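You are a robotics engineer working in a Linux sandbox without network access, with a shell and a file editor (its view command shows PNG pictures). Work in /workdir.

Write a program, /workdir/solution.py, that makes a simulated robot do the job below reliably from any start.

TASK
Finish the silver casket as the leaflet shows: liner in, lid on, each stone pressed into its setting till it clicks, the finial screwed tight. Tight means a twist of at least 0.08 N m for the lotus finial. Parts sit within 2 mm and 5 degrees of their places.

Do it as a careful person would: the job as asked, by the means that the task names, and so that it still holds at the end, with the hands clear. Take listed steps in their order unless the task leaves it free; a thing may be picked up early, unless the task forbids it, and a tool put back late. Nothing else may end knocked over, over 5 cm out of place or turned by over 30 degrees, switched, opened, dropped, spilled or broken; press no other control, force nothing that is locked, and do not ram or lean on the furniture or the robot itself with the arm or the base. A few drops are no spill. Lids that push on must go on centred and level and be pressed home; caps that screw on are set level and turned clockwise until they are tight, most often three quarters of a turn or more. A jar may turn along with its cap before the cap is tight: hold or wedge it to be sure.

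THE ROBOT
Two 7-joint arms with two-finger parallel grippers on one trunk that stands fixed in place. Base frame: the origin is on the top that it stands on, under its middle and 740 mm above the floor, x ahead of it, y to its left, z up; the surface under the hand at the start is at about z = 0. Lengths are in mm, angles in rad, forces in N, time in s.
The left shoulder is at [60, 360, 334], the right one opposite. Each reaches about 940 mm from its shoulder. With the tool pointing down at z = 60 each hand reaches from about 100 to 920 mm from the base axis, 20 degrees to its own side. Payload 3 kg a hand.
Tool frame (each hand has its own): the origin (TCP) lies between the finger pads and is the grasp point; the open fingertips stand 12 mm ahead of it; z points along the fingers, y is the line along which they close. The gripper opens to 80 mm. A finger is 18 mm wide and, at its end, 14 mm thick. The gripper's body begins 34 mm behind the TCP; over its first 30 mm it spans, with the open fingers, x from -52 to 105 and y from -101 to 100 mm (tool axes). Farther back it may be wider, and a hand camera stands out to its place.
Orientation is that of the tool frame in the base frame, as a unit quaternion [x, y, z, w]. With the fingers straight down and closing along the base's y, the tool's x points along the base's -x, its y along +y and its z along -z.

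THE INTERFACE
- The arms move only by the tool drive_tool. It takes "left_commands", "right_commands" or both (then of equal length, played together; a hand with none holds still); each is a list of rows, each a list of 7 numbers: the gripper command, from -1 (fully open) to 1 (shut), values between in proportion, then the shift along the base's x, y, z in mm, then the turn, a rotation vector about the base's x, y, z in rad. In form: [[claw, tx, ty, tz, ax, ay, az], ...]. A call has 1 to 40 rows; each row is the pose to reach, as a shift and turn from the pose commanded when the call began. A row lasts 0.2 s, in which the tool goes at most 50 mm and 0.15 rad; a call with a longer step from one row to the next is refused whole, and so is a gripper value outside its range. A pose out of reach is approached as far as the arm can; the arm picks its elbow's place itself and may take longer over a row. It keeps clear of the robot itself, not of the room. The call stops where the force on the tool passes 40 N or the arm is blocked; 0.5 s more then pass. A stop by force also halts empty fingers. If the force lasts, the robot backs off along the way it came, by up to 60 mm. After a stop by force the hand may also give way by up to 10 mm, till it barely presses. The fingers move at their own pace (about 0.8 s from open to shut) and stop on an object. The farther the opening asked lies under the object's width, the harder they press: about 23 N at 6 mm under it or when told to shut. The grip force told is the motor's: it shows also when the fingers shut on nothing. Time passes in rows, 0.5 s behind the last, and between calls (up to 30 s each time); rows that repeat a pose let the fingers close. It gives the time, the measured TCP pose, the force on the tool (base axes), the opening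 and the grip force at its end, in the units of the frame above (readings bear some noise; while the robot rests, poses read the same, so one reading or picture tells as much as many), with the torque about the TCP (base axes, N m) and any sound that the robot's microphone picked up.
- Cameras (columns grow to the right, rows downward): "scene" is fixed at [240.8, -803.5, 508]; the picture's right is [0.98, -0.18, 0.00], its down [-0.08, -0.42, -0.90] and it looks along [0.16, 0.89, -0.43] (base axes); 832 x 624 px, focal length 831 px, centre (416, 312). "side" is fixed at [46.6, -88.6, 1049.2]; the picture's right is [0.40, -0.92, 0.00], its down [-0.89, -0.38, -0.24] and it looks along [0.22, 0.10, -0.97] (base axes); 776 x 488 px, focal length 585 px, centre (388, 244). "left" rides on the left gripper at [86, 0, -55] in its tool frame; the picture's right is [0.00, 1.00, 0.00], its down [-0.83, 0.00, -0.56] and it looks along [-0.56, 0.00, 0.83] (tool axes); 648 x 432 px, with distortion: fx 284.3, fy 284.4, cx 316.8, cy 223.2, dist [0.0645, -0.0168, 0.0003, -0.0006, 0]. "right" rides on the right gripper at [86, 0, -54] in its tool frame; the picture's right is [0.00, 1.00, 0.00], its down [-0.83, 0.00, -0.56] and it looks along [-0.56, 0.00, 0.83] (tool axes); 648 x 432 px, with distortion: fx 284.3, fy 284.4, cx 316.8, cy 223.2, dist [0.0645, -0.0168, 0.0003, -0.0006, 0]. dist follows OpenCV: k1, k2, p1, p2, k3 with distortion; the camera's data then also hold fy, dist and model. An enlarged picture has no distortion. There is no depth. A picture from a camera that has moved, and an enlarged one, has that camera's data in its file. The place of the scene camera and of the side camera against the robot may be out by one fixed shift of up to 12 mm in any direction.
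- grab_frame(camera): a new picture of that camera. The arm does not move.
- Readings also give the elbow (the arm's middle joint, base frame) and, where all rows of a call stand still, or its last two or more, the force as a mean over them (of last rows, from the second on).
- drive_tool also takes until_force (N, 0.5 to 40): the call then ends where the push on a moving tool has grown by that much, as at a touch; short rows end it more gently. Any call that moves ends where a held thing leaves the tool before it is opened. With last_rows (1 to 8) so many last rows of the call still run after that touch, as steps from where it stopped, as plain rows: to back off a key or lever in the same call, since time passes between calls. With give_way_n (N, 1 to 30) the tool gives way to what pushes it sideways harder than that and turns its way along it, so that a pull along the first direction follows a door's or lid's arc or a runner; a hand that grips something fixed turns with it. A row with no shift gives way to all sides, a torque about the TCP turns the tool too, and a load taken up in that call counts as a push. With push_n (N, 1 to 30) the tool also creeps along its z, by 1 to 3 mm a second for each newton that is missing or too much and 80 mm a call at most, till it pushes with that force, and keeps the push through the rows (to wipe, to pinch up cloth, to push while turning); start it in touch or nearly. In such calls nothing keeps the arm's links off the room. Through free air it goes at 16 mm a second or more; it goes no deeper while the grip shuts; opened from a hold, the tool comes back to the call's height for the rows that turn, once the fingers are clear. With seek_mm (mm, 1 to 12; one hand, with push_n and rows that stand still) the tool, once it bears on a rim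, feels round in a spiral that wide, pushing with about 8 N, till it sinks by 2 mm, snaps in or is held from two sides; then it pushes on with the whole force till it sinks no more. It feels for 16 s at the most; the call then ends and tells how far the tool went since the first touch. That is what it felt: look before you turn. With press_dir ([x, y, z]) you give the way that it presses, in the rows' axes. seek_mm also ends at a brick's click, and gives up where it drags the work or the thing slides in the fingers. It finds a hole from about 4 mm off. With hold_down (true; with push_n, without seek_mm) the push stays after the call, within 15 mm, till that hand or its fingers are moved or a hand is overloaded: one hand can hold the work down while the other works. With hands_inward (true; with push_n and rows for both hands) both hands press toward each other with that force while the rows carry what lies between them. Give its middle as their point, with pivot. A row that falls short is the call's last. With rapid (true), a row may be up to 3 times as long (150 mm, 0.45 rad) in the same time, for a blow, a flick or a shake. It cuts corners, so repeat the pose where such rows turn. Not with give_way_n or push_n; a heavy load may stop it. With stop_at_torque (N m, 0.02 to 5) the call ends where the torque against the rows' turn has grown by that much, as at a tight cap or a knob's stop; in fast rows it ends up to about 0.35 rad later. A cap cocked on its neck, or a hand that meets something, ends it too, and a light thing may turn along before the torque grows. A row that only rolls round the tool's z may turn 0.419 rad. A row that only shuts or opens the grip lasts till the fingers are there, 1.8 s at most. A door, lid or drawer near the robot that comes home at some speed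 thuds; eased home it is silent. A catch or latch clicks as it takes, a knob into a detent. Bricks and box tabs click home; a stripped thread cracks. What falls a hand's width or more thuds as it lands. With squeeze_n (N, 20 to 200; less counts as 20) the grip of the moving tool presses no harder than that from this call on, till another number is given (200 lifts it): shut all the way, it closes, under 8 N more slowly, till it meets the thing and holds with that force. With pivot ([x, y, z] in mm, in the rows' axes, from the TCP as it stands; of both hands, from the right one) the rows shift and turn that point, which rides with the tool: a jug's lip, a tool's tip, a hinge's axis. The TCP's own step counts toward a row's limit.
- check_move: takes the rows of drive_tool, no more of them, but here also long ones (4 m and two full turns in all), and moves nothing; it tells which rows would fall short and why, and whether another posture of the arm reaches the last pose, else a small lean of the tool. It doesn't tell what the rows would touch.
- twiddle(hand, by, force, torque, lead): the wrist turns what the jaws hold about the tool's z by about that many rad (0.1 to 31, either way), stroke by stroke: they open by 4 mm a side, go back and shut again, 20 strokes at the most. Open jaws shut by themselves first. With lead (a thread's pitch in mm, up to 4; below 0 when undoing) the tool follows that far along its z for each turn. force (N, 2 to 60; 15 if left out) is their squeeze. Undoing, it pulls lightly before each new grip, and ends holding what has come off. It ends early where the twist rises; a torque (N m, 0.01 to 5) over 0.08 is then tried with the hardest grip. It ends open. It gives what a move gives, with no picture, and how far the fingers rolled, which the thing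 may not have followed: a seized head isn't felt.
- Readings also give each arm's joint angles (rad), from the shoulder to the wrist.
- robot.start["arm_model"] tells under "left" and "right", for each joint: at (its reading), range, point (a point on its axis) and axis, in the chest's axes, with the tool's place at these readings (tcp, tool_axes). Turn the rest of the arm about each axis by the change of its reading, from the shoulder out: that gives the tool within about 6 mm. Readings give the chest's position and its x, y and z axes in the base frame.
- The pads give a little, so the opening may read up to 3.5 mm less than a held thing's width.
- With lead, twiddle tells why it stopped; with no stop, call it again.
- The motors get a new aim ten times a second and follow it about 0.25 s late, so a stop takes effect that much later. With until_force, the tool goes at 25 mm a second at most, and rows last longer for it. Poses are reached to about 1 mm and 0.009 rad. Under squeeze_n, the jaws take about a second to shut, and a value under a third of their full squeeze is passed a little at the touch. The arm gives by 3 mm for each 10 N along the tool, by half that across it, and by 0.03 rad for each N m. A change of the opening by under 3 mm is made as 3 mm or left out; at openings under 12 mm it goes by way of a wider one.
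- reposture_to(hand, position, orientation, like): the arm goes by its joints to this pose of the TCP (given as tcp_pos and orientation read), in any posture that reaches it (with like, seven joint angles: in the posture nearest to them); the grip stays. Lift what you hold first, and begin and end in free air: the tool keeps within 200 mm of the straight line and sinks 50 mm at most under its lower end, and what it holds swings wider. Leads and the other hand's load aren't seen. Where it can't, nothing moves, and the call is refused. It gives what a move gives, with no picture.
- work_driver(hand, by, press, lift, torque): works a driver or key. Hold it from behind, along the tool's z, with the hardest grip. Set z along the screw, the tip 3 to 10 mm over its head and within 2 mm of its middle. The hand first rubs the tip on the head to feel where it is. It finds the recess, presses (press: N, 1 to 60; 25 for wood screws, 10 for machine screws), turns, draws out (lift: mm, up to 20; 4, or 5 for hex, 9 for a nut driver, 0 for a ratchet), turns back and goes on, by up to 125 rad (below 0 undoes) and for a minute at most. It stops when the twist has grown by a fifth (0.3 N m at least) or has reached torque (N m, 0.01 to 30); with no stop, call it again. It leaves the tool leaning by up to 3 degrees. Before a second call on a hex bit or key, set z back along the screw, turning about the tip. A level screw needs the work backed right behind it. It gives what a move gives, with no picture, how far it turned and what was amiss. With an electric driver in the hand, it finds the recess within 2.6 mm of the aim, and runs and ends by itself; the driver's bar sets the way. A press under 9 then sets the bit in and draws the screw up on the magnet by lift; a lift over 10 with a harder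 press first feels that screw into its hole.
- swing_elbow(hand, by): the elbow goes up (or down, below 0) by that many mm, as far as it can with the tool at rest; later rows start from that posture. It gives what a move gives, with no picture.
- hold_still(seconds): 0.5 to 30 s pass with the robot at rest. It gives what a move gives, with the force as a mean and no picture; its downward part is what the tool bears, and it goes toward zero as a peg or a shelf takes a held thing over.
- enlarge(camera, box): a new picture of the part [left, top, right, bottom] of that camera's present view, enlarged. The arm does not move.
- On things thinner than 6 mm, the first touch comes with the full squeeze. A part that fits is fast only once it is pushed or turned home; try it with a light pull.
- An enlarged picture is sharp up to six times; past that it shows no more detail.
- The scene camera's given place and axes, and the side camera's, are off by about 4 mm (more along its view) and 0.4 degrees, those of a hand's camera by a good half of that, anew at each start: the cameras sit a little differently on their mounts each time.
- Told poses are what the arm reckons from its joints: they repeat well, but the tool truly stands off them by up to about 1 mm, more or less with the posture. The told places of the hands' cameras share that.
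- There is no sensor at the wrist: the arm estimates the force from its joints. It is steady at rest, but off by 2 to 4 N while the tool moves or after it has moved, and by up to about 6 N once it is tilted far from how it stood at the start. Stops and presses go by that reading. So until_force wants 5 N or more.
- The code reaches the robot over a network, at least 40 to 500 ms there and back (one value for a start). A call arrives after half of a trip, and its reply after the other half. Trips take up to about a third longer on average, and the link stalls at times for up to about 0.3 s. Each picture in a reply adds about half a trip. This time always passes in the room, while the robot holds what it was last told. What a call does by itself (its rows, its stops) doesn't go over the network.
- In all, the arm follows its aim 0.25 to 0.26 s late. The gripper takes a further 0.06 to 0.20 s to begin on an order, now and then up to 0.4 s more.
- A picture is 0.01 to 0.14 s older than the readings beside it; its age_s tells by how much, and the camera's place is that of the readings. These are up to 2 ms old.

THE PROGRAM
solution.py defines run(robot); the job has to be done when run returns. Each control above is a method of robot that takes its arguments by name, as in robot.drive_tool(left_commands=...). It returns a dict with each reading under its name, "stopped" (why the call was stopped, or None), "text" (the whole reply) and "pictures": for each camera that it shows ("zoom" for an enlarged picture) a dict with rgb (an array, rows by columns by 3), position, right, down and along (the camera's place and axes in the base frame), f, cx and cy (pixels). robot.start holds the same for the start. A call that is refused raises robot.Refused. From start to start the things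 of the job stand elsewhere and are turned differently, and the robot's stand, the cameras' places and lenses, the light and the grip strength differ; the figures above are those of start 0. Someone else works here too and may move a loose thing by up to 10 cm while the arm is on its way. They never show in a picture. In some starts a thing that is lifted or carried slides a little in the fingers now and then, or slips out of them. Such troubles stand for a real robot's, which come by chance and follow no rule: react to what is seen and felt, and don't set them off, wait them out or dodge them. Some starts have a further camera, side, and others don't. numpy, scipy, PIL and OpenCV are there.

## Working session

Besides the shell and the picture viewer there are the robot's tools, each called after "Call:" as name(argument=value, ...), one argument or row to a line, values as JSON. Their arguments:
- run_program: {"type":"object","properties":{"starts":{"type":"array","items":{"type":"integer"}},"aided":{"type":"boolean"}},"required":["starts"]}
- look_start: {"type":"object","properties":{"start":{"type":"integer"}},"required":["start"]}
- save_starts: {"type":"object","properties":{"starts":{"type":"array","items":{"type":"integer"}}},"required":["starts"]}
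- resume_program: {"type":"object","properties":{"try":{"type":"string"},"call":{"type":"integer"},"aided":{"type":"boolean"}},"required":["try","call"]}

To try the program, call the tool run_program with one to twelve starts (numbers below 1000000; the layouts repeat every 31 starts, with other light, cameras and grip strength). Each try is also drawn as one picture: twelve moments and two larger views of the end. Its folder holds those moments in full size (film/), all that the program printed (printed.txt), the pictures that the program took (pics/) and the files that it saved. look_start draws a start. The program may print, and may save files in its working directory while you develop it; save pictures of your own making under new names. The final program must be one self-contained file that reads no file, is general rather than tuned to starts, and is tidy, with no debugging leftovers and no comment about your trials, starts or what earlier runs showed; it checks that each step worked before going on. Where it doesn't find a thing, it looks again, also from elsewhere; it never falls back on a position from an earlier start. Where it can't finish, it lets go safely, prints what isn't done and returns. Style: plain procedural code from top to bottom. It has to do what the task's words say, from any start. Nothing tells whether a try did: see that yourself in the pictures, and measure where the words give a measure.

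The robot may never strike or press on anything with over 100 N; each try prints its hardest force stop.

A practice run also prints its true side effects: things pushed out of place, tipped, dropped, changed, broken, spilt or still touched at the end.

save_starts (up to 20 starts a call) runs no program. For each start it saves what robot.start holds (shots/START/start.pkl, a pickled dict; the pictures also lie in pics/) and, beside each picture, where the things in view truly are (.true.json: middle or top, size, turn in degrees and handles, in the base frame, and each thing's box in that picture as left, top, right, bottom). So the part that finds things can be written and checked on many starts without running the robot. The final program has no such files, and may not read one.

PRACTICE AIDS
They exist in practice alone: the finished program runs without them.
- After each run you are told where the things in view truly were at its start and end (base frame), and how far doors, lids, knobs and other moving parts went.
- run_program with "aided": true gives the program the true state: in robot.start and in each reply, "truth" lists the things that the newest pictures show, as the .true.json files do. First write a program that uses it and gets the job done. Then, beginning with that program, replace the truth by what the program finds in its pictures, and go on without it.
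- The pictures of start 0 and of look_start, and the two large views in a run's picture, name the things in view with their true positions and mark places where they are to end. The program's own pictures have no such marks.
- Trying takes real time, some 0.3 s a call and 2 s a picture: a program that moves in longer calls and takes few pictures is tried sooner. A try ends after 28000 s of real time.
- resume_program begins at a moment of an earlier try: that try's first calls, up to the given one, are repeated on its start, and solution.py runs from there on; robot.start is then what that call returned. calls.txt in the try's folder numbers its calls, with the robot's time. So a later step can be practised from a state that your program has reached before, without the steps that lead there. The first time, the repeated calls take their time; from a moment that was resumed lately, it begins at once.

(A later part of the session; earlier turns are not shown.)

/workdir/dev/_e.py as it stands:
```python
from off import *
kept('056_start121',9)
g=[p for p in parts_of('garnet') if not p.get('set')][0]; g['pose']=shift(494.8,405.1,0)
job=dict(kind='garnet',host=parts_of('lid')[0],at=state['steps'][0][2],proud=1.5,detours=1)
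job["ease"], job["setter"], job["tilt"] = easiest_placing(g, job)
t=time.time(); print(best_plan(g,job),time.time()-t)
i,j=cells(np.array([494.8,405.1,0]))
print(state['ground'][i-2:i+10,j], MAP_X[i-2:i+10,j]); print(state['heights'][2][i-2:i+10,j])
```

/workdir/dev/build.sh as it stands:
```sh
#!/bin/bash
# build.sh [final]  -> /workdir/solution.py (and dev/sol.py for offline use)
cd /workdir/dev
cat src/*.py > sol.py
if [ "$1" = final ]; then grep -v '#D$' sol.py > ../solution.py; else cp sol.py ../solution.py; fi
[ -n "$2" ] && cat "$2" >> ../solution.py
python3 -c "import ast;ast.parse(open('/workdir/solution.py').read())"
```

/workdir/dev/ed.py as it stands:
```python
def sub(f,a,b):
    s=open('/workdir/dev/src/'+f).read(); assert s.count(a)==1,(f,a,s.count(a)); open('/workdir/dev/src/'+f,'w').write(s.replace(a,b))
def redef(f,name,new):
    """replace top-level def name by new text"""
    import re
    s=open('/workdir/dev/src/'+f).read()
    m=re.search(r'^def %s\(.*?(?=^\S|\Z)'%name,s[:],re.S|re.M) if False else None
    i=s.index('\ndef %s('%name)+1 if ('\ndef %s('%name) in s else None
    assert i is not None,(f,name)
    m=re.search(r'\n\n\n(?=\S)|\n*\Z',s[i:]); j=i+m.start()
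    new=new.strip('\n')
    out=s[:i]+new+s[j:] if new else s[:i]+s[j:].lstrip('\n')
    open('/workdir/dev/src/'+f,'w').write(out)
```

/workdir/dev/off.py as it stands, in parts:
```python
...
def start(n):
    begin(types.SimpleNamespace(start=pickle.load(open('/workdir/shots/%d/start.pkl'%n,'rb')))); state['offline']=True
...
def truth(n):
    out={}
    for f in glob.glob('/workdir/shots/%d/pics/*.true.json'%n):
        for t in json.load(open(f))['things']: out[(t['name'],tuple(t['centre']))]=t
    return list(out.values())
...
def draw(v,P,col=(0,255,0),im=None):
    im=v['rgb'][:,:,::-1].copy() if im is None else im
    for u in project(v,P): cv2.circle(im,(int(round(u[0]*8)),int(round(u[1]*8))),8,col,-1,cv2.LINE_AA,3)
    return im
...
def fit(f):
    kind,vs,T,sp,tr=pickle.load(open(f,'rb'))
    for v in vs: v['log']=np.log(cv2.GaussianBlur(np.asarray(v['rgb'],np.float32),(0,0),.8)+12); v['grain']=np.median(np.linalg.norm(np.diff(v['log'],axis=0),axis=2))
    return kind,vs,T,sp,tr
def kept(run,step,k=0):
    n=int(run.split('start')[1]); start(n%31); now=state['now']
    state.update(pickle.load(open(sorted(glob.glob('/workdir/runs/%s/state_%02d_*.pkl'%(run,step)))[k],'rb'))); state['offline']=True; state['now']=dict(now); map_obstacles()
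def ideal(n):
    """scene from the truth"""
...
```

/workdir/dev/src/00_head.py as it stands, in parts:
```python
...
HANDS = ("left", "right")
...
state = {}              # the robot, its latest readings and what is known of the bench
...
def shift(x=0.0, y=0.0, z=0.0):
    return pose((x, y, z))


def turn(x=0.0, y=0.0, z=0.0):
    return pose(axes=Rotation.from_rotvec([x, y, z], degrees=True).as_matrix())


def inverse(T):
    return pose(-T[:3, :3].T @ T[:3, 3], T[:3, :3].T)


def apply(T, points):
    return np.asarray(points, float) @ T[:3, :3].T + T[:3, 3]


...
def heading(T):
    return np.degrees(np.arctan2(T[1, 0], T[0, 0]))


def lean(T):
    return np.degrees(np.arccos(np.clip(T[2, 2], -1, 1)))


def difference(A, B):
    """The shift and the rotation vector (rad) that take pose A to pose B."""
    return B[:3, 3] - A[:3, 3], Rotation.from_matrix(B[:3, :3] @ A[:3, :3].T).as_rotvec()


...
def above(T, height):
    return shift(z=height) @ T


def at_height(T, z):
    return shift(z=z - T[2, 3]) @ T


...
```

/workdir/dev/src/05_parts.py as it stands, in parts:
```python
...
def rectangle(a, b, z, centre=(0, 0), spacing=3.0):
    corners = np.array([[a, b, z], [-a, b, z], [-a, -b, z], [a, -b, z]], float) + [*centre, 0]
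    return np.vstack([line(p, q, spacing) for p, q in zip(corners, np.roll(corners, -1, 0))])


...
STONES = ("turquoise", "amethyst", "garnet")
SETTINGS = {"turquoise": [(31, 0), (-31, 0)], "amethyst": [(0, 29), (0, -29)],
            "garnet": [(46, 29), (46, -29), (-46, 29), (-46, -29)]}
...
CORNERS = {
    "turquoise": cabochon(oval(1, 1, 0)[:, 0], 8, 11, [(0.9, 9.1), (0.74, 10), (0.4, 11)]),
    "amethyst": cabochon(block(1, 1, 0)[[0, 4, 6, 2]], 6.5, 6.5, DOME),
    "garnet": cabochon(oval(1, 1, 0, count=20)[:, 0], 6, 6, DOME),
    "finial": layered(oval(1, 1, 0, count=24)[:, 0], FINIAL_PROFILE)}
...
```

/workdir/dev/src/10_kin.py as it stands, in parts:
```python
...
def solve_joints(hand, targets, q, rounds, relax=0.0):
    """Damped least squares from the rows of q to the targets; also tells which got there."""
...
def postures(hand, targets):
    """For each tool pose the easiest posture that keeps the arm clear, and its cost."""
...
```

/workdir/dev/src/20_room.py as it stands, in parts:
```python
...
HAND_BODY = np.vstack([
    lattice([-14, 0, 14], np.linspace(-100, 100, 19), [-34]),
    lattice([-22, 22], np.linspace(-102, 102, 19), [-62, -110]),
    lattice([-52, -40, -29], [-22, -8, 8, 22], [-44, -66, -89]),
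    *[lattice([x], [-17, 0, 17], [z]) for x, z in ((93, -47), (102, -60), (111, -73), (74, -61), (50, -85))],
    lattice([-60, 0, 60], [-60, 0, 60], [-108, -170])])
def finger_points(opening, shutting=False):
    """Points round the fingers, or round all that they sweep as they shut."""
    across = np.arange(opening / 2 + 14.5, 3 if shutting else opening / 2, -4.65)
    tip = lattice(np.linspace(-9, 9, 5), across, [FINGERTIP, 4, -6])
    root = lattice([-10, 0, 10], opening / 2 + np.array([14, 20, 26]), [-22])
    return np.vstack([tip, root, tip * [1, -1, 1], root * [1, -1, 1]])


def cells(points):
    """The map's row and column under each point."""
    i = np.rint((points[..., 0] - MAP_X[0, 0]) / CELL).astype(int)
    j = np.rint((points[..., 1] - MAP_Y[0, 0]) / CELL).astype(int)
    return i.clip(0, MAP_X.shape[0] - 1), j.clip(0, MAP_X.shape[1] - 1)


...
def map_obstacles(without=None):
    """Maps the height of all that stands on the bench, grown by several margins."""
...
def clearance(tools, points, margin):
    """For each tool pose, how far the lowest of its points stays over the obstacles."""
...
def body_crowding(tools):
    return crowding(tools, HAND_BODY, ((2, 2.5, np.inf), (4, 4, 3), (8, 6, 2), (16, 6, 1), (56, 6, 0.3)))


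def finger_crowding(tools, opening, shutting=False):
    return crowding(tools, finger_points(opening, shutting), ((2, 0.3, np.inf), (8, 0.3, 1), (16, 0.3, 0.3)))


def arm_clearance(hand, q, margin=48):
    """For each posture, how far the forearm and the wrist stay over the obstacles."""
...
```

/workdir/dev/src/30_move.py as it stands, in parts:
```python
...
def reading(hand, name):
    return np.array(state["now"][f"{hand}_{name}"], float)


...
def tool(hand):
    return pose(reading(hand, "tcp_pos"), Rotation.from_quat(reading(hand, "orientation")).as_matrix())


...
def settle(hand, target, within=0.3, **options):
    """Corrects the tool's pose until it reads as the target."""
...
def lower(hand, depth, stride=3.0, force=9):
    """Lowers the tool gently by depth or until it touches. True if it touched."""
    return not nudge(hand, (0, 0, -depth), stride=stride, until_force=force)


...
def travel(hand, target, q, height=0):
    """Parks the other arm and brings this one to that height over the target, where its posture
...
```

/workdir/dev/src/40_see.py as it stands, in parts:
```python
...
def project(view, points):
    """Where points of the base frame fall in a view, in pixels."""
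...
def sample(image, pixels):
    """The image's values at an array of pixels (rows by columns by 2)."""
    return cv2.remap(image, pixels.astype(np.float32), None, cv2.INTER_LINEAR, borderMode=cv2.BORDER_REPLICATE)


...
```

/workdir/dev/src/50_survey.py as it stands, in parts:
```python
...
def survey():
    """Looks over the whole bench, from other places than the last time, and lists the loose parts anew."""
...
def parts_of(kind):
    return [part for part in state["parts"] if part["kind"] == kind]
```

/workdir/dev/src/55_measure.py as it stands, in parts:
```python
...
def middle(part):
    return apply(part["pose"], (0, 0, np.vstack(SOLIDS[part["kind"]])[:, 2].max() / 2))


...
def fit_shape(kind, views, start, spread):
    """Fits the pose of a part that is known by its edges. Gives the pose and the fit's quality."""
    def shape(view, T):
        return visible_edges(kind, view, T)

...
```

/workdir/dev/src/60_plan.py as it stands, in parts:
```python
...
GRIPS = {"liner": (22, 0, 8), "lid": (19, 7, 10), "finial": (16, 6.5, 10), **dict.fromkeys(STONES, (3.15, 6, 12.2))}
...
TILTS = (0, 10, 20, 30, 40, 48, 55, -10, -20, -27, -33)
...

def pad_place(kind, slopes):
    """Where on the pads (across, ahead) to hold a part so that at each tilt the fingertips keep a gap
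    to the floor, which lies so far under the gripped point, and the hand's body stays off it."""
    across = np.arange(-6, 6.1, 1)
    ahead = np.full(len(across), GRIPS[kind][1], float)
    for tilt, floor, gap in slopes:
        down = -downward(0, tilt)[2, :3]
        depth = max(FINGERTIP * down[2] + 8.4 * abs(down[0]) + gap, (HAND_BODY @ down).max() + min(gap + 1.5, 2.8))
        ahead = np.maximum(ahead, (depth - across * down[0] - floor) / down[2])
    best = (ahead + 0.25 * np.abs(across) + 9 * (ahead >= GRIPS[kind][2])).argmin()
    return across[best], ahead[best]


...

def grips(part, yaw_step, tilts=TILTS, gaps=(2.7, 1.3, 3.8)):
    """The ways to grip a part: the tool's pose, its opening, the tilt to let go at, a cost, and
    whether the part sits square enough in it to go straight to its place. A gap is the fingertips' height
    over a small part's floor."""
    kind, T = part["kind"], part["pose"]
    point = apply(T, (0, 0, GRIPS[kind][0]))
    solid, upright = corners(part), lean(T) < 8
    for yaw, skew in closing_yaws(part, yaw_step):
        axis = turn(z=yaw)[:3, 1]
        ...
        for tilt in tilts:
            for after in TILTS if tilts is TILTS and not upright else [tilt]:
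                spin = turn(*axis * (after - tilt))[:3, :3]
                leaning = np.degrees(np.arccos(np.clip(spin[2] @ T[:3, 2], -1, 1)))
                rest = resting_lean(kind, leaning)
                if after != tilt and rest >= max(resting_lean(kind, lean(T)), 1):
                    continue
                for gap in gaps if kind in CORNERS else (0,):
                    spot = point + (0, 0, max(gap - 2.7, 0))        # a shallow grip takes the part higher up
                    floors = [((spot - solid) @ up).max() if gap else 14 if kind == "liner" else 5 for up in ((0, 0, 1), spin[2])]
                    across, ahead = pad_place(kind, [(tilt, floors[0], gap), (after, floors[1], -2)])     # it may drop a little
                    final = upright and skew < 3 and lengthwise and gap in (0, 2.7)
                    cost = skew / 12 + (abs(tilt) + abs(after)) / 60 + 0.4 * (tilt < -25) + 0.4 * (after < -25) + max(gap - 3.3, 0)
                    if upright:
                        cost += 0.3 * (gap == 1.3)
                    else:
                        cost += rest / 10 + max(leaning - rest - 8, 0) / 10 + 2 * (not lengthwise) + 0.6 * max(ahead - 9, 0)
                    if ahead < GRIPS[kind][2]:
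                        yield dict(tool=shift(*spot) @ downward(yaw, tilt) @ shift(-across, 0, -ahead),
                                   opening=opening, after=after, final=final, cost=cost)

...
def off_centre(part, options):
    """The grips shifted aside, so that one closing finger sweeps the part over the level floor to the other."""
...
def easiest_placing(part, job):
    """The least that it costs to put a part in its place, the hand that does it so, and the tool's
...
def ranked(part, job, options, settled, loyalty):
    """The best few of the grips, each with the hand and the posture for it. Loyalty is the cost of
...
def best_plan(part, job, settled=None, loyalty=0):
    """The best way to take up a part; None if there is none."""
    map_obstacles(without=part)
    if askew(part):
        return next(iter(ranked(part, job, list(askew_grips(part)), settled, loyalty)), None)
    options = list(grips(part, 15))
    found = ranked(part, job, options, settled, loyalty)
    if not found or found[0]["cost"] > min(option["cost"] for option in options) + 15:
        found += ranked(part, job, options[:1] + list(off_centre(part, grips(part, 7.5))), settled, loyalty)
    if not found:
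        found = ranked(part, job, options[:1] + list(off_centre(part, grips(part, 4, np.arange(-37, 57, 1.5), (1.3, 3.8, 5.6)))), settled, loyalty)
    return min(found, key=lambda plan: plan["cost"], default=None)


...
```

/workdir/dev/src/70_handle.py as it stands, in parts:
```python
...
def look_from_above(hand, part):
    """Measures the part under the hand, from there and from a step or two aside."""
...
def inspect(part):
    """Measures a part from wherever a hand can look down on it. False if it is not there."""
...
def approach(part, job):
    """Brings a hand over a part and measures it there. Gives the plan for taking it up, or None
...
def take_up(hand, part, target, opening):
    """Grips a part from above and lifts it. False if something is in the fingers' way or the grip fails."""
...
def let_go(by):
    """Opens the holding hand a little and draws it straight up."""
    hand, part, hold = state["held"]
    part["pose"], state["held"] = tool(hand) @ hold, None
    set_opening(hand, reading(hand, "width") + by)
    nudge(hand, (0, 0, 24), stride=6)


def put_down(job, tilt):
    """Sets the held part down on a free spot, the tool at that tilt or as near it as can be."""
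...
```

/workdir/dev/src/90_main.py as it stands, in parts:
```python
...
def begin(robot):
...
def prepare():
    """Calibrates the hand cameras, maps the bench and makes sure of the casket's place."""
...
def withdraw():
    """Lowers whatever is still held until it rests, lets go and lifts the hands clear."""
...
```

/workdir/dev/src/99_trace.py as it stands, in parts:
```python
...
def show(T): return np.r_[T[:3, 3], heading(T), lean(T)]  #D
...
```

View /workdir/v/a.png

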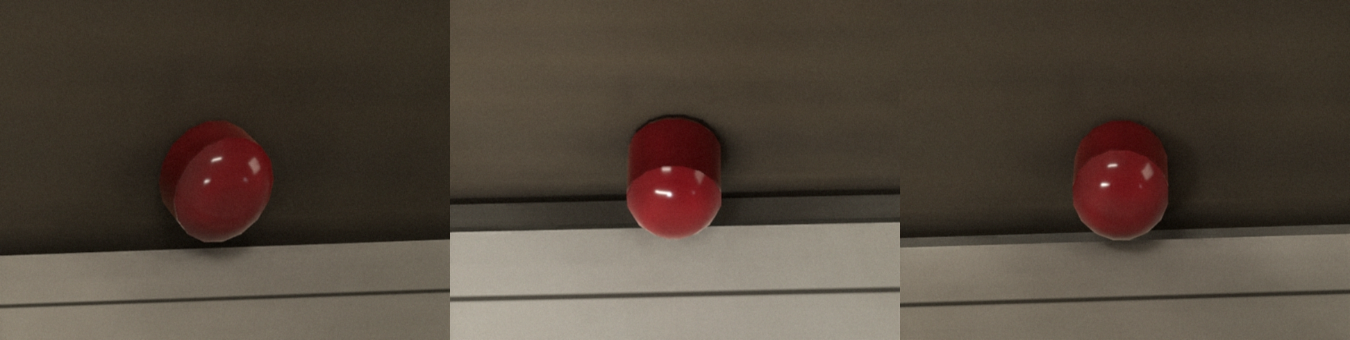

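```bash
cd /workdir/dev; cat src/10_kin.py | sed -n '30,85p'; cat >> _e.py <<'EOF'
map_obstacles(without=g)
opts=list(grips(g,15)); tools=np.array([o['tool'] for o in opts]); b=body_crowding(tools); f=finger_crowding(tools,22,True)
ok=np.isfinite(b+f); print(len(opts),np.isfinite(b).sum(),np.isfinite(f).sum(),ok.sum())
for i in np.flatnonzero(ok): 
    T=tools[i]; out=[]
    for h in HANDS:
        q,e=postures(h,[shift(z=45)@T]); lq,r=solve_joints(h,T[None],q,10,relax=.03); out.append((round(float(e[0]),1),bool(r[0]),round(float(arm_clearance(h,lq)[0]))))
    print(round(heading(T)+180),round(np.degrees(np.arcsin(T[2,0]))),b[i],f[i],out)
print(sorted({(round(heading(T)+180),round(np.degrees(np.arcsin(T[2,0])))) for T in tools[np.isfinite(b)]}))
print(sorted({(round(heading(T)+180),round(np.degrees(np.arcsin(T[2,0])))) for T in tools[np.isfinite(f)]}))
EOF
python3 _e.py
```

```text
    """Damped least squares from the rows of q to the targets; also tells which got there."""
    low, high = np.array(state["arms"][hand]["range"]).T
    for k in range(rounds):
        tcp, R, points, axes = forward(hand, q)
        spin = 0.5 * np.cross(R, targets[:, :3, :3], axis=1).sum(2)
        error = np.c_[(targets[:, :3, 3] - tcp) / 300, spin]
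        J = np.concatenate([np.cross(axes, tcp[:, None] - points) / 300, axes], 2)
        drift = np.clip(-relax * (k < rounds - 5) * strain(hand, q)[1], -0.1, 0.1)
        wanted = error - (drift[:, None] @ J)[:, 0]
        normal = J.transpose(0, 2, 1) @ J + 3e-4 * np.eye(6)
        step = drift + (J @ np.linalg.solve(normal, wanted[..., None]))[..., 0]
        step /= np.maximum(1, np.abs(step).max(1, keepdims=True) / 0.4)
        q = np.clip(q + step, low + 0.07, high - 0.07)
    facing = (R * targets[:, :3, :3]).sum((1, 2)) > 2
    return q, facing & (np.linalg.norm(error, axis=1) < 0.004)


def shoulder_gap(hand, q):
    """For each posture, how far the wrist stays from the other arm's shoulder."""
    wrist = forward(hand, q)[2][:, [4, 6]]
    return np.linalg.norm(wrist - state["chest"] - (60, -360 * SIDE[hand], 0), axis=2).min(1)


def trespass(hand, q):
    """A cost for postures that come near a shoulder, bend the wrist back or are like one that was refused."""
    gap = shoulder_gap(hand, q)
    cost = np.where(gap < 230, np.inf, np.maximum(290 - gap, 0) / 20)
    tcp, R, points, _ = forward(hand, q)
    cramped = np.linalg.norm((tcp - 207 * R[:, :, 2] - points[:, 0])[:, :2], axis=1) < 194
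    cost += np.where(q[:, 5] > 0, 0, np.where(cramped, np.inf, 4))
    for refused in state["refused"][hand]:
        cost += 6 * (np.abs(q - refused) < [0.2] * 6 + [0.6]).all(1)
    return cost


def postures(hand, targets):
    """For each tool pose the easiest posture that keeps the arm clear, and its cost."""
    low, high = np.array(state["arms"][hand]["range"]).T
    seeds = np.array([[0, 0.1, a, 2.4, b, 0.9, 0] for a in (0, -1, 1) for b in (0, -1.5, 1.5)]
                     + [[0, 0.25, 1.3 * way, 2.8, 2.4 * way, -0.35, 0] for way in (1, -1)])   # the wrist bent back
    goals = np.repeat(np.array(targets), len(seeds), 0)
    q = np.tile(seeds, (len(targets), 1))
    tcp, R, points, axes = forward(hand, q)
    have, want = (tcp - points[:, 0]) @ [1, 1j, 0], (goals[:, :3, 3] - points[:, 0]) @ [1, 1j, 0]
    q[:, 0] = axes[:, 0, 2] * np.angle(want / have)
    tcp, R, points, axes = forward(hand, q)
    roll = np.arctan2((goals[:, :3, 0] * np.cross(axes[:, 6], R[:, :, 0])).sum(1),
                      (goals[:, :3, 0] * R[:, :, 0]).sum(1))
    middle = (low[6] + high[6]) / 2
    q[:, 6] = (roll - middle + np.pi) % (2 * np.pi) + middle - np.pi
    q, reached = solve_joints(hand, goals, np.clip(q, low, high), 28, relax=0.15)
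    cost = np.where(reached & (arm_clearance(hand, q) > 0), strain(hand, q)[0] + trespass(hand, q), np.inf)
    cost, q = cost.reshape(len(targets), -1), q.reshape(len(targets), -1, 7)
    return q[np.arange(len(q)), cost.argmin(1)], cost.min(1)


None 4.387009859085083
[ 0.    0.    0.    0.    0.    0.08  3.58  7.08 10.58 14.08 17.58 21.08] [490. 492. 494. 496. 498. 500. 502. 504. 506. 508. 510. 512.]
[ 0.    0.    0.    0.    0.18  3.68  7.17 10.67 14.17 17.67 21.17 24.67]
384 18 5 1
180 48 0.3 1.3 [(inf, False, -5), (inf, False, -29)]
[(15, -33), (15, -27), (15, -20), (165, 30), (165, 40), (165, 48), (180, 30), (180, 40), (180, 48), (195, 30), (195, 40), (195, 48), (210, 48), (345, -33), (345, -27), (360, -33), (360, -27), (360, -20)]
[(180, -10), (180, 48), (360, 10)]
```

```bash
cd /workdir/dev; cat > t_wall.py <<'EOF'
from off import *
import sys
rng=np.random.default_rng(int(sys.argv[1])); N=int(sys.argv[2]); only=sys.argv[3:]
res={}
for it in range(N):
    n=int(rng.integers(31)); jobs=ideal(n); T=truth(n)
    casket=parts_of('casket')[0]; board=parts_of('board')
    lid=dict(kind='lid',pose=casket['pose']@shift(z=46),set=True,score=1)
    what=['leaflet','casket','board','leaflet'][it%4]
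    kind,lie=[('garnet',0),('garnet',90),('amethyst',0),('turquoise',0),('finial',90),('garnet',180),('turquoise',180)][int(rng.integers(7))]
    P=turn(z=rng.uniform(0,360))@turn(y=lie); C=apply(P,CORNERS[kind]); P=shift(-C[:,0].mean(),-C[:,1].mean(),-C[:,2].min())@P; C=apply(P,CORNERS[kind])
    u,side,gap=rng.uniform(-1,1),rng.integers(4),rng.uniform(0,3)
    if what=='leaflet':
        L=[t for t in T if t['name'].endswith('leaflet') and abs(t['centre'][1]-casket['pose'][1,3])<200]
        if not L: continue
        F=shift(*L[0]['centre'][:2])@turn(z=L[0]['yaw']+90)@shift(-96,200*u)@turn(z=180)
    else:
        if what=='board' and not board: continue
        a,b,B=(77,57,casket['pose']) if what=='casket' else (72.5,80,at_height(board[0]['pose'],0))
        if side%2: a,b=b,a
        F=B@turn(z=90*side)@shift(a,b*u*.9)
    d=-(C@F[:3,0]).min()+gap
    part=dict(kind=kind,score=1,pose=shift(*(F[:3,3]+d*F[:3,0]))@P)
    if only and what not in only: continue
    state['parts']=[casket,lid]+board+[part]; map_obstacles(without=part)
    if state['heights'][2][cells(middle(part))]>4: continue
    job=dict(kind=kind,host=lid,at=(0,0,24) if kind=='finial' else (*SETTINGS[kind][0],10),proud=4 if kind=='finial' else 1.5,detours=0)
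    job["ease"], job["setter"], job["tilt"] = easiest_placing(part, job)
    t=time.time(); p=best_plan(part,job)
    res.setdefault(what,[]).append(p is not None)
    if p is None or '-v' in os.environ.get('V',''): print(it,n,what,kind,lie,middle(part).round(),'gap %.1f'%gap,'%.1fs'%(time.time()-t),p and (round(p['cost'],1),round(np.degrees(np.arcsin(p['tool'][2,0]))),round(p['opening']),apply(inverse(p['tool']),middle(part)).round(1)),flush=True)
print({k:(sum(v),len(v)) for k,v in res.items()})
EOF
timeout 570 python3 t_wall.py 1 100
```

```text
5 8 casket garnet 0 [198.  29.   5.] gap 1.6 4.6s None
21 0 casket turquoise 0 [330.  28.   6.] gap 1.1 4.6s None
23 26 leaflet garnet 0 [475. 190.   5.] gap 0.6 4.2s None
28 4 leaflet garnet 0 [480.  70.   5.] gap 0.9 4.1s None
39 11 leaflet garnet 0 [475. 350.   5.] gap 0.9 4.0s None
48 17 leaflet garnet 0 [500. 176.   5.] gap 0.5 4.0s None
49 17 casket garnet 0 [200.  59.   5.] gap 0.4 3.9s None
60 30 leaflet garnet 0 [ 357. -103.    5.] gap 1.3 3.9s None
62 4 board garnet 0 [436. -44.   5.] gap 1.8 4.1s None
85 29 casket garnet 0 [199.  63.   5.] gap 1.2 3.6s None
97 17 casket garnet 0 [252. -23.   5.] gap 0.4 3.5s None
{'leaflet': (45, 50), 'casket': (20, 25), 'board': (8, 9)}
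```

```bash
cd /workdir/dev; cat > _a.py <<'EOF'
from ed import *
f='60_plan.py'
sub(f,'''def pad_place(kind, slopes):
    """Where on the pads (across, ahead) to hold a part so that at each tilt the fingertips keep a gap
    to the floor, which lies so far under the gripped point, and the hand's body stays off it."""''','''def pad_place(kind, slopes, side):
    """Where on the pads (across, ahead) to hold a part so that at each tilt the fingertips keep a gap
    to the floor, which lies so far under the gripped point, and the hand's body stays off it. A side
    of 1 or -1 asks for that edge of the pads."""''')
sub(f,'''    best = (ahead + 0.25 * np.abs(across) + 9 * (ahead >= GRIPS[kind][2])).argmin()''','''    best = (ahead + 0.25 * np.abs(across) - 2 * side * across + 40 * (ahead >= GRIPS[kind][2])).argmin()''')
sub(f,'''def grips(part, yaw_step, tilts=TILTS, gaps=(2.7, 1.3, 3.8)):''','''def grips(part, yaw_step, tilts=TILTS, gaps=(2.7, 1.3, 3.8), side=0):''')
sub(f,'''(after, floors[1], -2)])     # it may drop a little
                    final = upright and skew < 3 and lengthwise and gap in (0, 2.7)
                    cost = skew / 12 +''','''(after, floors[1], -2)], side)     # it may drop a little
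                    final = upright and skew < 3 and lengthwise and gap in (0, 2.7) and not side
                    cost = 2 * abs(side) + skew / 12 +''')
sub(f,'''        found += ranked(part, job, options[:1] + list(off_centre(part, grips(part, 7.5))), settled, loyalty)
''','''        by_edges = [grip for side in (1, -1) if part["kind"] in STONES for grip in grips(part, 7.5, side=side)]
        found += ranked(part, job, options[:1] + by_edges + list(off_centre(part, grips(part, 7.5))), settled, loyalty)
''')
EOF
python3 _a.py; ./build.sh dev; python3 _e.py | head -1 | cut -c1-600; timeout 500 python3 t_wall.py 1 100
```

```text
None 4.381948471069336
23 26 leaflet garnet 0 [475. 190.   5.] gap 0.6 3.8s None
28 4 leaflet garnet 0 [480.  70.   5.] gap 0.9 3.8s None
39 11 leaflet garnet 0 [475. 350.   5.] gap 0.9 3.8s None
48 17 leaflet garnet 0 [500. 176.   5.] gap 0.5 4.5s None
49 17 casket garnet 0 [200.  59.   5.] gap 0.4 4.5s None
60 30 leaflet garnet 0 [ 357. -103.    5.] gap 1.3 4.4s None
62 4 board garnet 0 [436. -44.   5.] gap 1.8 4.6s None
85 29 casket garnet 0 [199.  63.   5.] gap 1.2 5.1s None
97 17 casket garnet 0 [252. -23.   5.] gap 0.4 5.3s None
{'leaflet': (45, 50), 'casket': (22, 25), 'board': (8, 9)}
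```

```bash
cd /workdir/dev; cat > _e.py <<'EOF'
from off import *
kept('056_start121',9)
g=[p for p in parts_of('garnet') if not p.get('set')][0]; g['pose']=shift(494.8,405.1,0)
map_obstacles(without=g)
for side in (0,1,-1):
  for o in grips(g,180,gaps=(1.3,2.7,3.8,5.6),side=side):
    T=o['tool']; t=round(np.degrees(np.arcsin(T[2,0]))); b=clearance([T],HAND_BODY,2)[0]
    if b<0: continue
    P=apply(T,finger_points(22,True)); f=clearance([T],finger_points(22,True),2)[0]
    q,e=postures('left',[shift(z=45)@T]); lq,r=solve_joints('left',T[None],q,10,relax=.03)
    print(side,round(heading(T)+180),t,'hold',apply(inverse(T),(494.8,405.1,3.15)).round(1),'low %.1f'%P[:,2].min(),'body %.1f finger %.1f'%(b,f),e[0].round(1),r[0],arm_clearance('left',lq).round())
EOF
python3 _e.py
```

```text
0 360 -20 hold [ 6.   0.  10.9] low 1.1 body 17.4 finger -15.0 1.4 True [121.]
0 360 -27 hold [ 6.   0.  11.1] low 1.0 body 15.5 finger -9.6 2.2 True [134.]
0 360 -33 hold [ 6.   0.  11.4] low 1.0 body 4.7 finger -8.0 2.9 True [95.]
0 180 30 hold [-6.   0.  11.2] low 1.0 body 7.7 finger -8.8 2.8 True [129.]
0 180 40 hold [-6.   0.  11.6] low 0.9 body 16.2 finger -2.8 inf False [-4.]
0 180 48 hold [-6.   0.  11.9] low 0.9 body 6.4 finger 0.9 inf False [-5.]
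1 360 -20 hold [ 6.   0.  10.9] low 1.1 body 17.4 finger -15.0 1.4 True [121.]
1 360 -27 hold [ 6.   0.  11.1] low 1.0 body 15.5 finger -9.6 2.2 True [134.]
1 360 -33 hold [ 6.   0.  11.4] low 1.0 body 4.7 finger -8.0 2.9 True [95.]
1 180 30 hold [-5.   0.  11.8] low 1.0 body 11.2 finger -8.8 2.8 True [129.]
1 180 40 hold [-6.   0.  11.6] low 0.9 body 16.2 finger -2.8 inf False [-4.]
1 180 48 hold [-6.   0.  11.9] low 0.9 body 6.4 finger 0.9 inf False [-5.]
-1 360 -10 hold [-3.   0.  12.1] low 1.2 body 2.8 finger -0.5 0.5 True [126.]
-1 360 -20 hold [ 3.  0. 12.] low 1.1 body 20.9 finger -8.0 1.4 True [125.]
-1 360 -27 hold [ 4.   0.  12.2] low 1.0 body 15.5 finger -6.1 2.2 True [134.]
-1 360 -33 hold [ 5.  0. 12.] low 1.0 body 4.7 finger -4.5 2.9 True [95.]
-1 180 30 hold [-6.   0.  11.2] low 1.0 body 7.7 finger -8.8 2.8 True [129.]
-1 180 40 hold [-6.   0.  11.6] low 0.9 body 16.2 finger -2.8 inf False [-4.]
-1 180 48 hold [-6.   0.  11.9] low 0.9 body 6.4 finger 0.9 inf False [-5.]
```

```bash
cd /workdir/dev; cat > _a.py <<'EOF'
from ed import *
f='60_plan.py'
sub(f,'''max(gap - 2.7, 0))        # a shallow''','''max(gap - 2.7, 2 * abs(side)))        # a shallow''')
sub(f,'''        by_edges = [grip for side in (1, -1) if part["kind"] in STONES for grip in grips(part, 7.5, side=side)]
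        found += ranked(part, job, options[:1] + by_edges + list(off_centre(part, grips(part, 7.5))), settled, loyalty)
    if not found:
        found = ranked(part, job, options[:1] + list(off_centre(part, grips(part, 4, np.arange(-37, 57, 1.5), (1.3, 3.8, 5.6)))), settled, loyalty)
''','''        found += ranked(part, job, options[:1] + list(off_centre(part, grips(part, 7.5))), settled, loyalty)
    for side in (0, 1, -1):
        if not found:
            finer = grips(part, 4, np.arange(-37, 57, 1.5), (1.3, 3.8, 5.6), side)
            found = ranked(part, job, options[:1] + list(off_centre(part, finer)), settled, loyalty)
''')
EOF
python3 _a.py; ./build.sh dev; cat > _e.py <<'EOF'
from off import *
kept('056_start121',9)
g=[p for p in parts_of('garnet') if not p.get('set')][0]; g['pose']=shift(494.8,405.1,0)
job=dict(kind='garnet',host=parts_of('lid')[0],at=state['steps'][0][2],proud=1.5,detours=1)
job["ease"], job["setter"], job["tilt"] = easiest_placing(g, job)
t=time.time(); p=best_plan(g,job); T=p['tool']; print(p['cost'],round(heading(T)+180),np.degrees(np.arcsin(T[2,0])),apply(inverse(T),(494.8,405.1,3.15)),p['opening'],time.time()-t)
EOF
python3 _e.py; timeout 500 python3 t_wall.py 1 100
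```

```text
15.706723423231056 180 27.49999999999999 [-0.92  0.   13.81] 22.0 10.282646894454956
{'leaflet': (50, 50), 'casket': (25, 25), 'board': (9, 9)}
```

```bash
cd /workdir/dev; cat > x12.py <<'EOF'


def run(robot):
    begin(robot)
    prepare()
    casket = parts_of("casket")[0]
    lid = dict(kind="lid", pose=casket["pose"] @ shift(z=46), set=True, score=1)
    leaf = [t for t in robot.start["truth"] if t["name"].endswith("leaflet") and abs(t["centre"][1] - casket["pose"][1, 3]) < 200][0]
    L = shift(*leaf["centre"][:2]) @ turn(z=leaf["yaw"] + 90)
    C = casket["pose"]
    cases = [("garnet", apply(L, (-96 - 7, 35, 0))), ("garnet", apply(L, (-96 - 6.5, -60, 0))), ("garnet", apply(C, (20, 57 + 7, 0))), ("garnet", apply(C, (77 + 7, 10, 0))), ("garnet", apply(C, (-10, -57 - 7, 0)))]
    for kind, at in cases:
        try:
            part = min([p for p in parts_of(kind) if middle(p)[2] < 7], key=lambda p: abs(middle(p)[0] - 380) + abs(middle(p)[1] - C[1, 3]) / 2)
            job = dict(kind=kind, host=lid, at=(*SETTINGS[kind][0], 10), proud=1.5, detours=0)
            job["ease"], job["setter"], job["tilt"] = easiest_placing(part, job)
            if not inspect(part): continue
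            real = part["pose"]
            part["pose"] = shift(at[0], at[1], 0)
            wall = best_plan(part, job)
            part["pose"] = real
            if not wall: print("no plan at", at); continue
            map_obstacles(without=part)
            hand = wall["hand"]
            T = shift(real[0, 3] - at[0], real[1, 3] - at[1], 0) @ wall["tool"]
            q, c = postures(hand, [above(T, 45)])
            if not np.isfinite(c[0] + body_crowding([T])[0]) or not travel(hand, T, q[0], 45): print("hook cannot", at); continue
            look_from_above(hand, part); real = part["pose"]
            T = shift(real[0, 3] - at[0], real[1, 3] - at[1], 0) @ wall["tool"]
            if not take_up(hand, part, T, wall["opening"]): print("hook grip failed"); survey(); continue
            if not travel(hand, wall["tool"], wall["q"], 25): put_down(job, 0); continue
            settle(hand, above(wall["tool"], 20))
            print("placing touched", lower(hand, 19.7, stride=1.5, force=7), difference(wall["tool"], tool(hand))[0])
            let_go(by=10)
            survey()
            part = min(parts_of(kind), key=lambda p: np.linalg.norm(middle(p) - at))
            plan = approach(part, job)
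            print(kind, "wanted", at, "is", middle(part), "lean", round(lean(part["pose"])), "plan", plan and (plan["hand"], round(plan["cost"], 1), round(np.degrees(np.arcsin(plan["tool"][2, 0]))), apply(inverse(plan["tool"]), apply(part["pose"], (0, 0, 3.15))), plan["opening"]))
            if plan and take_up(plan["hand"], part, plan["tool"], plan["opening"]):
                print("  taken, width", reading(plan["hand"], "width"))
                put_down(job, plan["after"])
                print("  put down", inspect(part), show(part["pose"]))
            else:
                print("  NOT taken"); survey()
        except Slipped:
            print("  slipped"); survey()
    withdraw()
EOF
./build.sh dev x12.py
```

```text
(no output)
```

Call:
run_program(
  starts=[79,66],
  aided=true,
)

```text
start 79: the program ran to its end; ended at 649 s after 431 calls; force stops 0; side effects: none; picture: runs/057_start79/film.png
truly, at the start (base frame, mm): velvet liner middle [391.0, 204.0, 14.0], turned 43.0 degrees; casket lid middle [198.0, 275.0, 16.0], turned -37.0 degrees; oval turquoise middle [363.0, 37.0, 6.0], turned 179.0 degrees; oval turquoise middle [134.0, 15.0, 6.0], turned -74.0 degrees; square amethyst middle [404.0, -69.0, 5.0], turned -150.0 degrees; square amethyst middle [140.0, -78.0, 5.0], turned 59.0 degrees; round garnet middle [266.0, -141.0, 13.0], turned -104.0 degrees; round garnet middle [411.0, 21.0, 5.0], turned -168.0 degrees; round garnet middle [488.0, -138.0, 5.0], turned 85.0 degrees; round garnet middle [245.0, -245.0, 5.0], turned -147.0 degrees; lotus finial middle [387.0, -219.0, 11.0], turned 158.0 degrees; leaflet middle [564.0, -510.0, 133.0], turned -90.0 degrees; leaflet middle [607.0, 113.0, 133.0],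 turned -86.0 degrees; teal-stone link middle [353.0, -342.0, 25.0], turned -90.0 degrees; teal-stone link middle [293.0, -342.0, 25.0], turned -90.0 degrees; link rest middle [290.0, -342.0, 7.0], turned -90.0 degrees
truly, at the end (base frame, mm): velvet liner middle [391.0, 204.0, 14.0], turned 43.0 degrees; casket lid middle [198.0, 275.0, 16.0], turned -37.0 degrees; oval turquoise middle [363.0, 37.0, 6.0], turned 179.0 degrees; oval turquoise middle [134.0, 15.0, 6.0], turned -74.0 degrees; square amethyst middle [404.0, -69.0, 5.0], turned -150.0 degrees; square amethyst middle [140.0, -78.0, 5.0], turned 59.0 degrees; round garnet middle [266.0, -141.0, 13.0], turned -104.0 degrees; round garnet middle [99.0, 156.0, 6.0], turned -44.0 degrees; round garnet middle [417.0, 80.0, 5.0], turned -51.0 degrees; round garnet middle [245.0, -245.0, 5.0], turned -147.0 degrees; lotus finial middle [387.0, -219.0, 11.0], turned 158.0 degrees; teal-stone link middle [353.0, -342.0, 25.0], turned -90.0 degrees; leaflet middle [564.0, -510.0, 133.0], turned -90.0 degrees; leaflet middle [607.0, 113.0, 133.0], turned -86.0 degrees; teal-stone link middle [293.0, -342.0, 25.0], turned -90.0 degrees
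hook cannot [501.81 140.73   0.  ]
hook cannot [508.94  46.     0.  ]
  slipped
placing touched True [-0.19 -0.27 11.67]
garnet wanted [253.17 143.29  -0.58] is [251.38 178.15   4.34] lean 0 plan ('right', 0.3, 0, array([ 0.  ,  0.  , 11.54]), 21.930949498100034)
  taken, width 10.5
  put down True [326.64 271.34  -0.53  72.36   0.26]
placing touched False [0.3  0.39 0.12]
garnet wanted [326.8   49.01   0.34] is [326.63  49.82   5.14] lean 0 plan ('left', 15.1, 13, array([-6.63, -0.  , 14.88]), 21.980224306189236)
  taken, width 9.9
  put down True [417.02  79.97  -0.27  -4.41   0.4 ]

start 66: the program ran to its end; ended at 748 s after 434 calls; force stops 0; side effects: none; picture: runs/057_start66/film.png
truly, at the start (base frame, mm): velvet liner middle [161.0, 211.0, 14.0], turned 25.0 degrees; casket lid middle [361.0, 348.0, 16.0], turned 116.0 degrees; oval turquoise middle [334.0, -130.0, 14.0], turned 129.0 degrees; oval turquoise middle [215.0, -94.0, 6.0], turned 83.0 degrees; square amethyst middle [408.0, 58.0, 5.0], turned 54.0 degrees; square amethyst middle [295.0, 199.0, 5.0], turned 18.0 degrees; round garnet middle [312.0, -243.0, 5.0], turned 152.0 degrees; round garnet middle [125.0, -152.0, 5.0], turned 48.0 degrees; round garnet middle [120.0, 77.0, 5.0], turned 167.0 degrees; round garnet middle [81.0, -109.0, 5.0], turned -138.0 degrees; lotus finial middle [153.0, 12.0, 10.0], turned 40.0 degrees; leaflet middle [587.0, 151.0, 133.0], turned -93.0 degrees; sorting board middle [377.0, -124.0, 4.0], turned -90.0 degrees; teal-stone link middle [353.0, -342.0, 25.0], turned -90.0 degrees; teal-stone link middle [293.0, -342.0, 25.0], turned -90.0 degrees; link rest middle [290.0, -342.0, 7.0], turned -90.0 degrees
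truly, at the end (base frame, mm): velvet liner middle [161.0, 211.0, 14.0], turned 25.0 degrees; casket lid middle [361.0, 348.0, 16.0], turned 116.0 degrees; oval turquoise middle [334.0, -130.0, 14.0], turned 129.0 degrees; oval turquoise middle [215.0, -94.0, 6.0], turned 83.0 degrees; square amethyst middle [408.0, 58.0, 5.0], turned 54.0 degrees; square amethyst middle [295.0, 199.0, 5.0], turned 18.0 degrees; round garnet middle [395.0, 162.0, 5.0], turned 57.0 degrees; round garnet middle [125.0, -152.0, 5.0], turned 48.0 degrees; round garnet middle [120.0, 77.0, 5.0], turned 167.0 degrees; round garnet middle [81.0, -109.0, 5.0], turned -138.0 degrees; lotus finial middle [153.0, 12.0, 10.0], turned 40.0 degrees; leaflet middle [587.0, 151.0, 133.0], turned -93.0 degrees; teal-stone link middle [353.0, -342.0, 25.0], turned -90.0 degrees; leaflet middle [564.0, -510.0, 133.0], turned -90.0 degrees; teal-stone link middle [293.0, -342.0, 25.0], turned -90.0 degrees
hook cannot [485.97 191.34   0.  ]
hook grip failed
hook cannot [199.27  78.83  -0.03]
placing touched True [-0.5   0.51 11.47]
garnet wanted [253.17 142.91  -0.15] is [244.27 195.94   4.81] lean 175 plan ('right', 23.7, 0, array([0.  , 0.  , 7.66]), 21.98912532504346)
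  taken, width 11.1
  put down True [396.37 182.15   9.8  124.27 174.2 ]
placing touched False [-0.28 -0.02  0.29]
garnet wanted [327.31  49.02   0.12] is [326.24  47.     5.1 ] lean 174 plan ('left', 33.7, 16, array([-6.77,  0.  , 10.93]), 22.21372102086452)
  taken, width 10.8
  put down True [395.11 161.7    9.68 -40.72 174.27]
```

```bash
cd /workdir/dev; cat > _e.py <<'EOF'
from off import *
for n in (9,24,25,29):
    for t in truth(n):
        if 'silver casket' in t['name'] or 'board' in t['name']: print(n,t)
EOF
python3 _e.py | cut -c1-250 | head -5; grep -B12 -A3 "grip lost\|blocked" ../runs/057_start66/trace.txt | cut -c1-200 | tail -12; cat > _e.py <<'EOF'
from off import *
start(4); ims=[]
for f in sorted(glob.glob('/workdir/runs/057_start66/fit_*casket.pkl'))[:1]:
    kind,vs,T,sp,tr=fit(f); T=fit_shape(kind,vs,T,sp)[0]
    for v in vs:
        im=None
        for z,col in((12,(0,255,0)),(0,(0,255,255))): im=draw(v,apply(T,rectangle(77,57,z)[:,0]),col,im)
        ims.append(cv2.resize(im,None,fx=700/im.shape[1],fy=700/im.shape[1]))
h=max(i.shape[0] for i in ims); cv2.imwrite('../v/a.png',np.hstack([cv2.copyMakeBorder(i,0,h-i.shape[0],0,0,0) for i in ims]))
EOF
python3 _e.py
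```

```text
24 {'name': 'silver casket', 'centre': [263.0, 60.0, 32.0], 'size': [116.0, 80.0, 40.0], 'yaw': -90.0, 'tilt': 0, 'foot_top_z': [12.0, 52.0]}
29 {'name': 'sorting board', 'centre': [300.0, -135.0, 4.0], 'size': [145.0, 160.0, 8.0], 'yaw': -97.0, 'tilt': 0, 'foot_top_z': [0.0, 8.0]}
29 {'name': 'silver casket', 'centre': [263.0, 60.0, 32.0], 'size': [116.0, 80.0, 40.0], 'yaw': -90.0, 'tilt': 0, 'foot_top_z': [12.0, 52.0]}
[93] shape casket [263.3   58.93   0.05  90.08   0.14] [0.92]
[93]    truth err casket [ 0.28 -1.01 -5.95] yaw 0.08 tilt 0
[110] stone garnet [ 311.84 -244.61   -0.1  -132.42    0.41] [(0, 24, 0.96), (178, 18, 0.86), (85, -3, 0.71), (1, 12, 0.96), (178, 8, 0.86)]
[110]    truth err garnet [-0.15 -1.65 -0.1 ] yaw -14.42 tilt 0
[137] stone garnet [ 311.89 -244.68   -0.1    77.43    0.11] [(0, 26, 0.98), (179, 18, 0.87), (82, -4, 0.73), (1, 14, 0.98), (178, 9, 0.87)]
[137]    truth err garnet [-0.11 -1.69 -0.1 ] yaw 15.43 tilt 0
[169] stone garnet [ 312.12 -243.49   -0.24   46.92    0.24] [(0, 25, 0.95), (179, 8, 0.82), (85, -9, 0.68), (1, 13, 0.94), (179, -2, 0.81)]
[169]    truth err garnet [ 0.14 -0.49 -0.24] yaw -15.08 tilt 0
[178] blocked [ 0.29 -0.01  6.65]
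[210] no clear swing right [ 170. -760.  430.] 360
[214]   swivel right drive_tool [ 429.6 -249.3  430. ] [ 0.64 -0.25 -0.15  2.07 -0.34  1.81 -0.55]
[242] survey [('fin', 1.06, 153, 13), ('boa', 0.84, 378, -124), ('lin', 0.67, 162, 210), ('tur', 0.65, 212, -92), ('gar', 0.61, 312, -242), ('gar', 0.6, 120, 78), ('gar', 0.59, 82, -108), ('gar', 0.58
```

View /workdir/v/a.png

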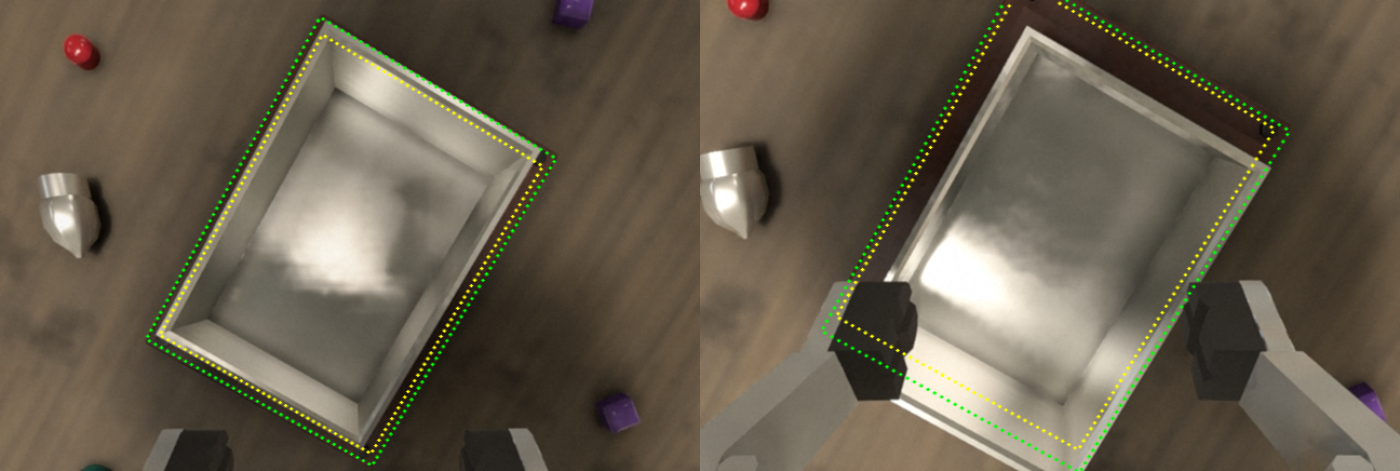

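```bash
cd /workdir/dev; cat > _e.py <<'EOF'
from off import *
start(4); A=np.arange(70,88,.5); B=np.arange(52,68,.5); sa=0*A; sb=0*B; ims=[]
for f in sorted(glob.glob('/workdir/runs/05[16]_*/fit_*_001_shape_casket.pkl')):
    kind,vs,T,sp,tr=fit(f); T=fit_shape(kind,vs,T,sp)[0]
    for v in vs:
        cam=apply(inverse(T),v['camera'][:3,3])
        for s in (1,-1):
            for ax,R,S,o,wall in ((0,A,sa,45,58),(1,B,sb,65,40)):
                # visible past the wall?
                edge=R.mean()
                if s*cam[ax]<wall-(edge-6-wall)*(cam[2]-52)/40: continue
                if s*cam[ax]>edge: continue
                u=np.linspace(-o,o,30); P=np.zeros((len(R),30,3)); P[...,ax]=s*R[:,None]; P[...,1-ax]=u; P[...,2]=12
                px=project(v,apply(T,P)); c=sample(v['log'],px); ok=(sample(v['free'],px)>0).all(0)
                if ok.sum()<8: continue
                g=np.linalg.norm(np.gradient(c[:,ok].mean(1),axis=0),axis=1); print(f[18:26],'ab'[ax],R[g.argmax()],round(float(g.max()),2),end=' | ')
EOF
python3 _e.py
```

```text
start77/ a 72.5 0.52 | start77/ b 56.0 0.07 | start77/ a 79.0 0.06 | start77/ b 56.0 0.16 | start78/ a 72.0 0.47 | start78/ b 57.0 0.06 | start78/ a 79.5 0.05 | start78/ b 57.5 0.15 | start79/ a 70.0 0.45 | start79/ b 57.0 0.05 | start79/ a 77.0 0.05 | start79/ b 57.5 0.11 | start80/ b 52.5 0.6 | start80/ a 72.0 0.57 | start80/ b 58.0 0.06 | start80/ a 78.0 0.07 | start80/ b 57.0 0.12 | start81/ a 72.5 0.42 | start81/ b 57.0 0.07 | start81/ a 78.5 0.09 | start81/ b 57.5 0.19 | start82/ b 53.5 0.58 | start82/ a 71.5 0.54 | start82/ b 57.5 0.09 | start82/ a 78.0 0.06 | start82/ b 55.5 0.18 | start83/ a 72.0 0.31 | start83/ b 57.0 0.06 | start83/ a 78.5 0.07 | start83/ b 57.5 0.19 | start84/ b 57.5 0.11 | start84/ a 79.5 0.08 | start84/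 b 56.0 0.31 | start106 b 53.5 0.68 | start106 a 71.0 0.7 | start106 b 62.0 0.18 | start106 a 79.0 0.06 | start106 b 55.0 0.13 | start121 b 57.5 0.16 | start121 b 58.0 0.18 | start121 a 70.0 0.19 | start85/ a 71.5 0.46 | start85/ b 57.5 0.05 | start85/ a 79.5 0.06 | start85/ b 57.5 0.19 | start86/ b 53.5 0.52 | start86/ a 71.0 0.39 | start86/ b 57.0 0.06 | start86/ a 78.0 0.05 | start86/ b 56.0 0.17 | start87/ b 57.5 0.06 | start87/ a 78.0 0.05 | start87/ b 56.5 0.25 | start88/ b 53.0 0.7 | start88/ a 72.0 0.64 | start88/ b 63.0 0.1 | start88/ a 79.5 0.09 | start88/ b 56.5 0.12 | start89/ b 53.5 0.58 | start89/ a 72.5 0.42 | start89/ b 57.0 0.05 | start89/ a 79.5 0.17 | start89/ b 57.0 0.13 | start91/ a 72.0 0.32 | start91/ b 57.5 0.04 | start91/ a 79.5 0.05 | start91/ b 57.5 0.13 | 
```

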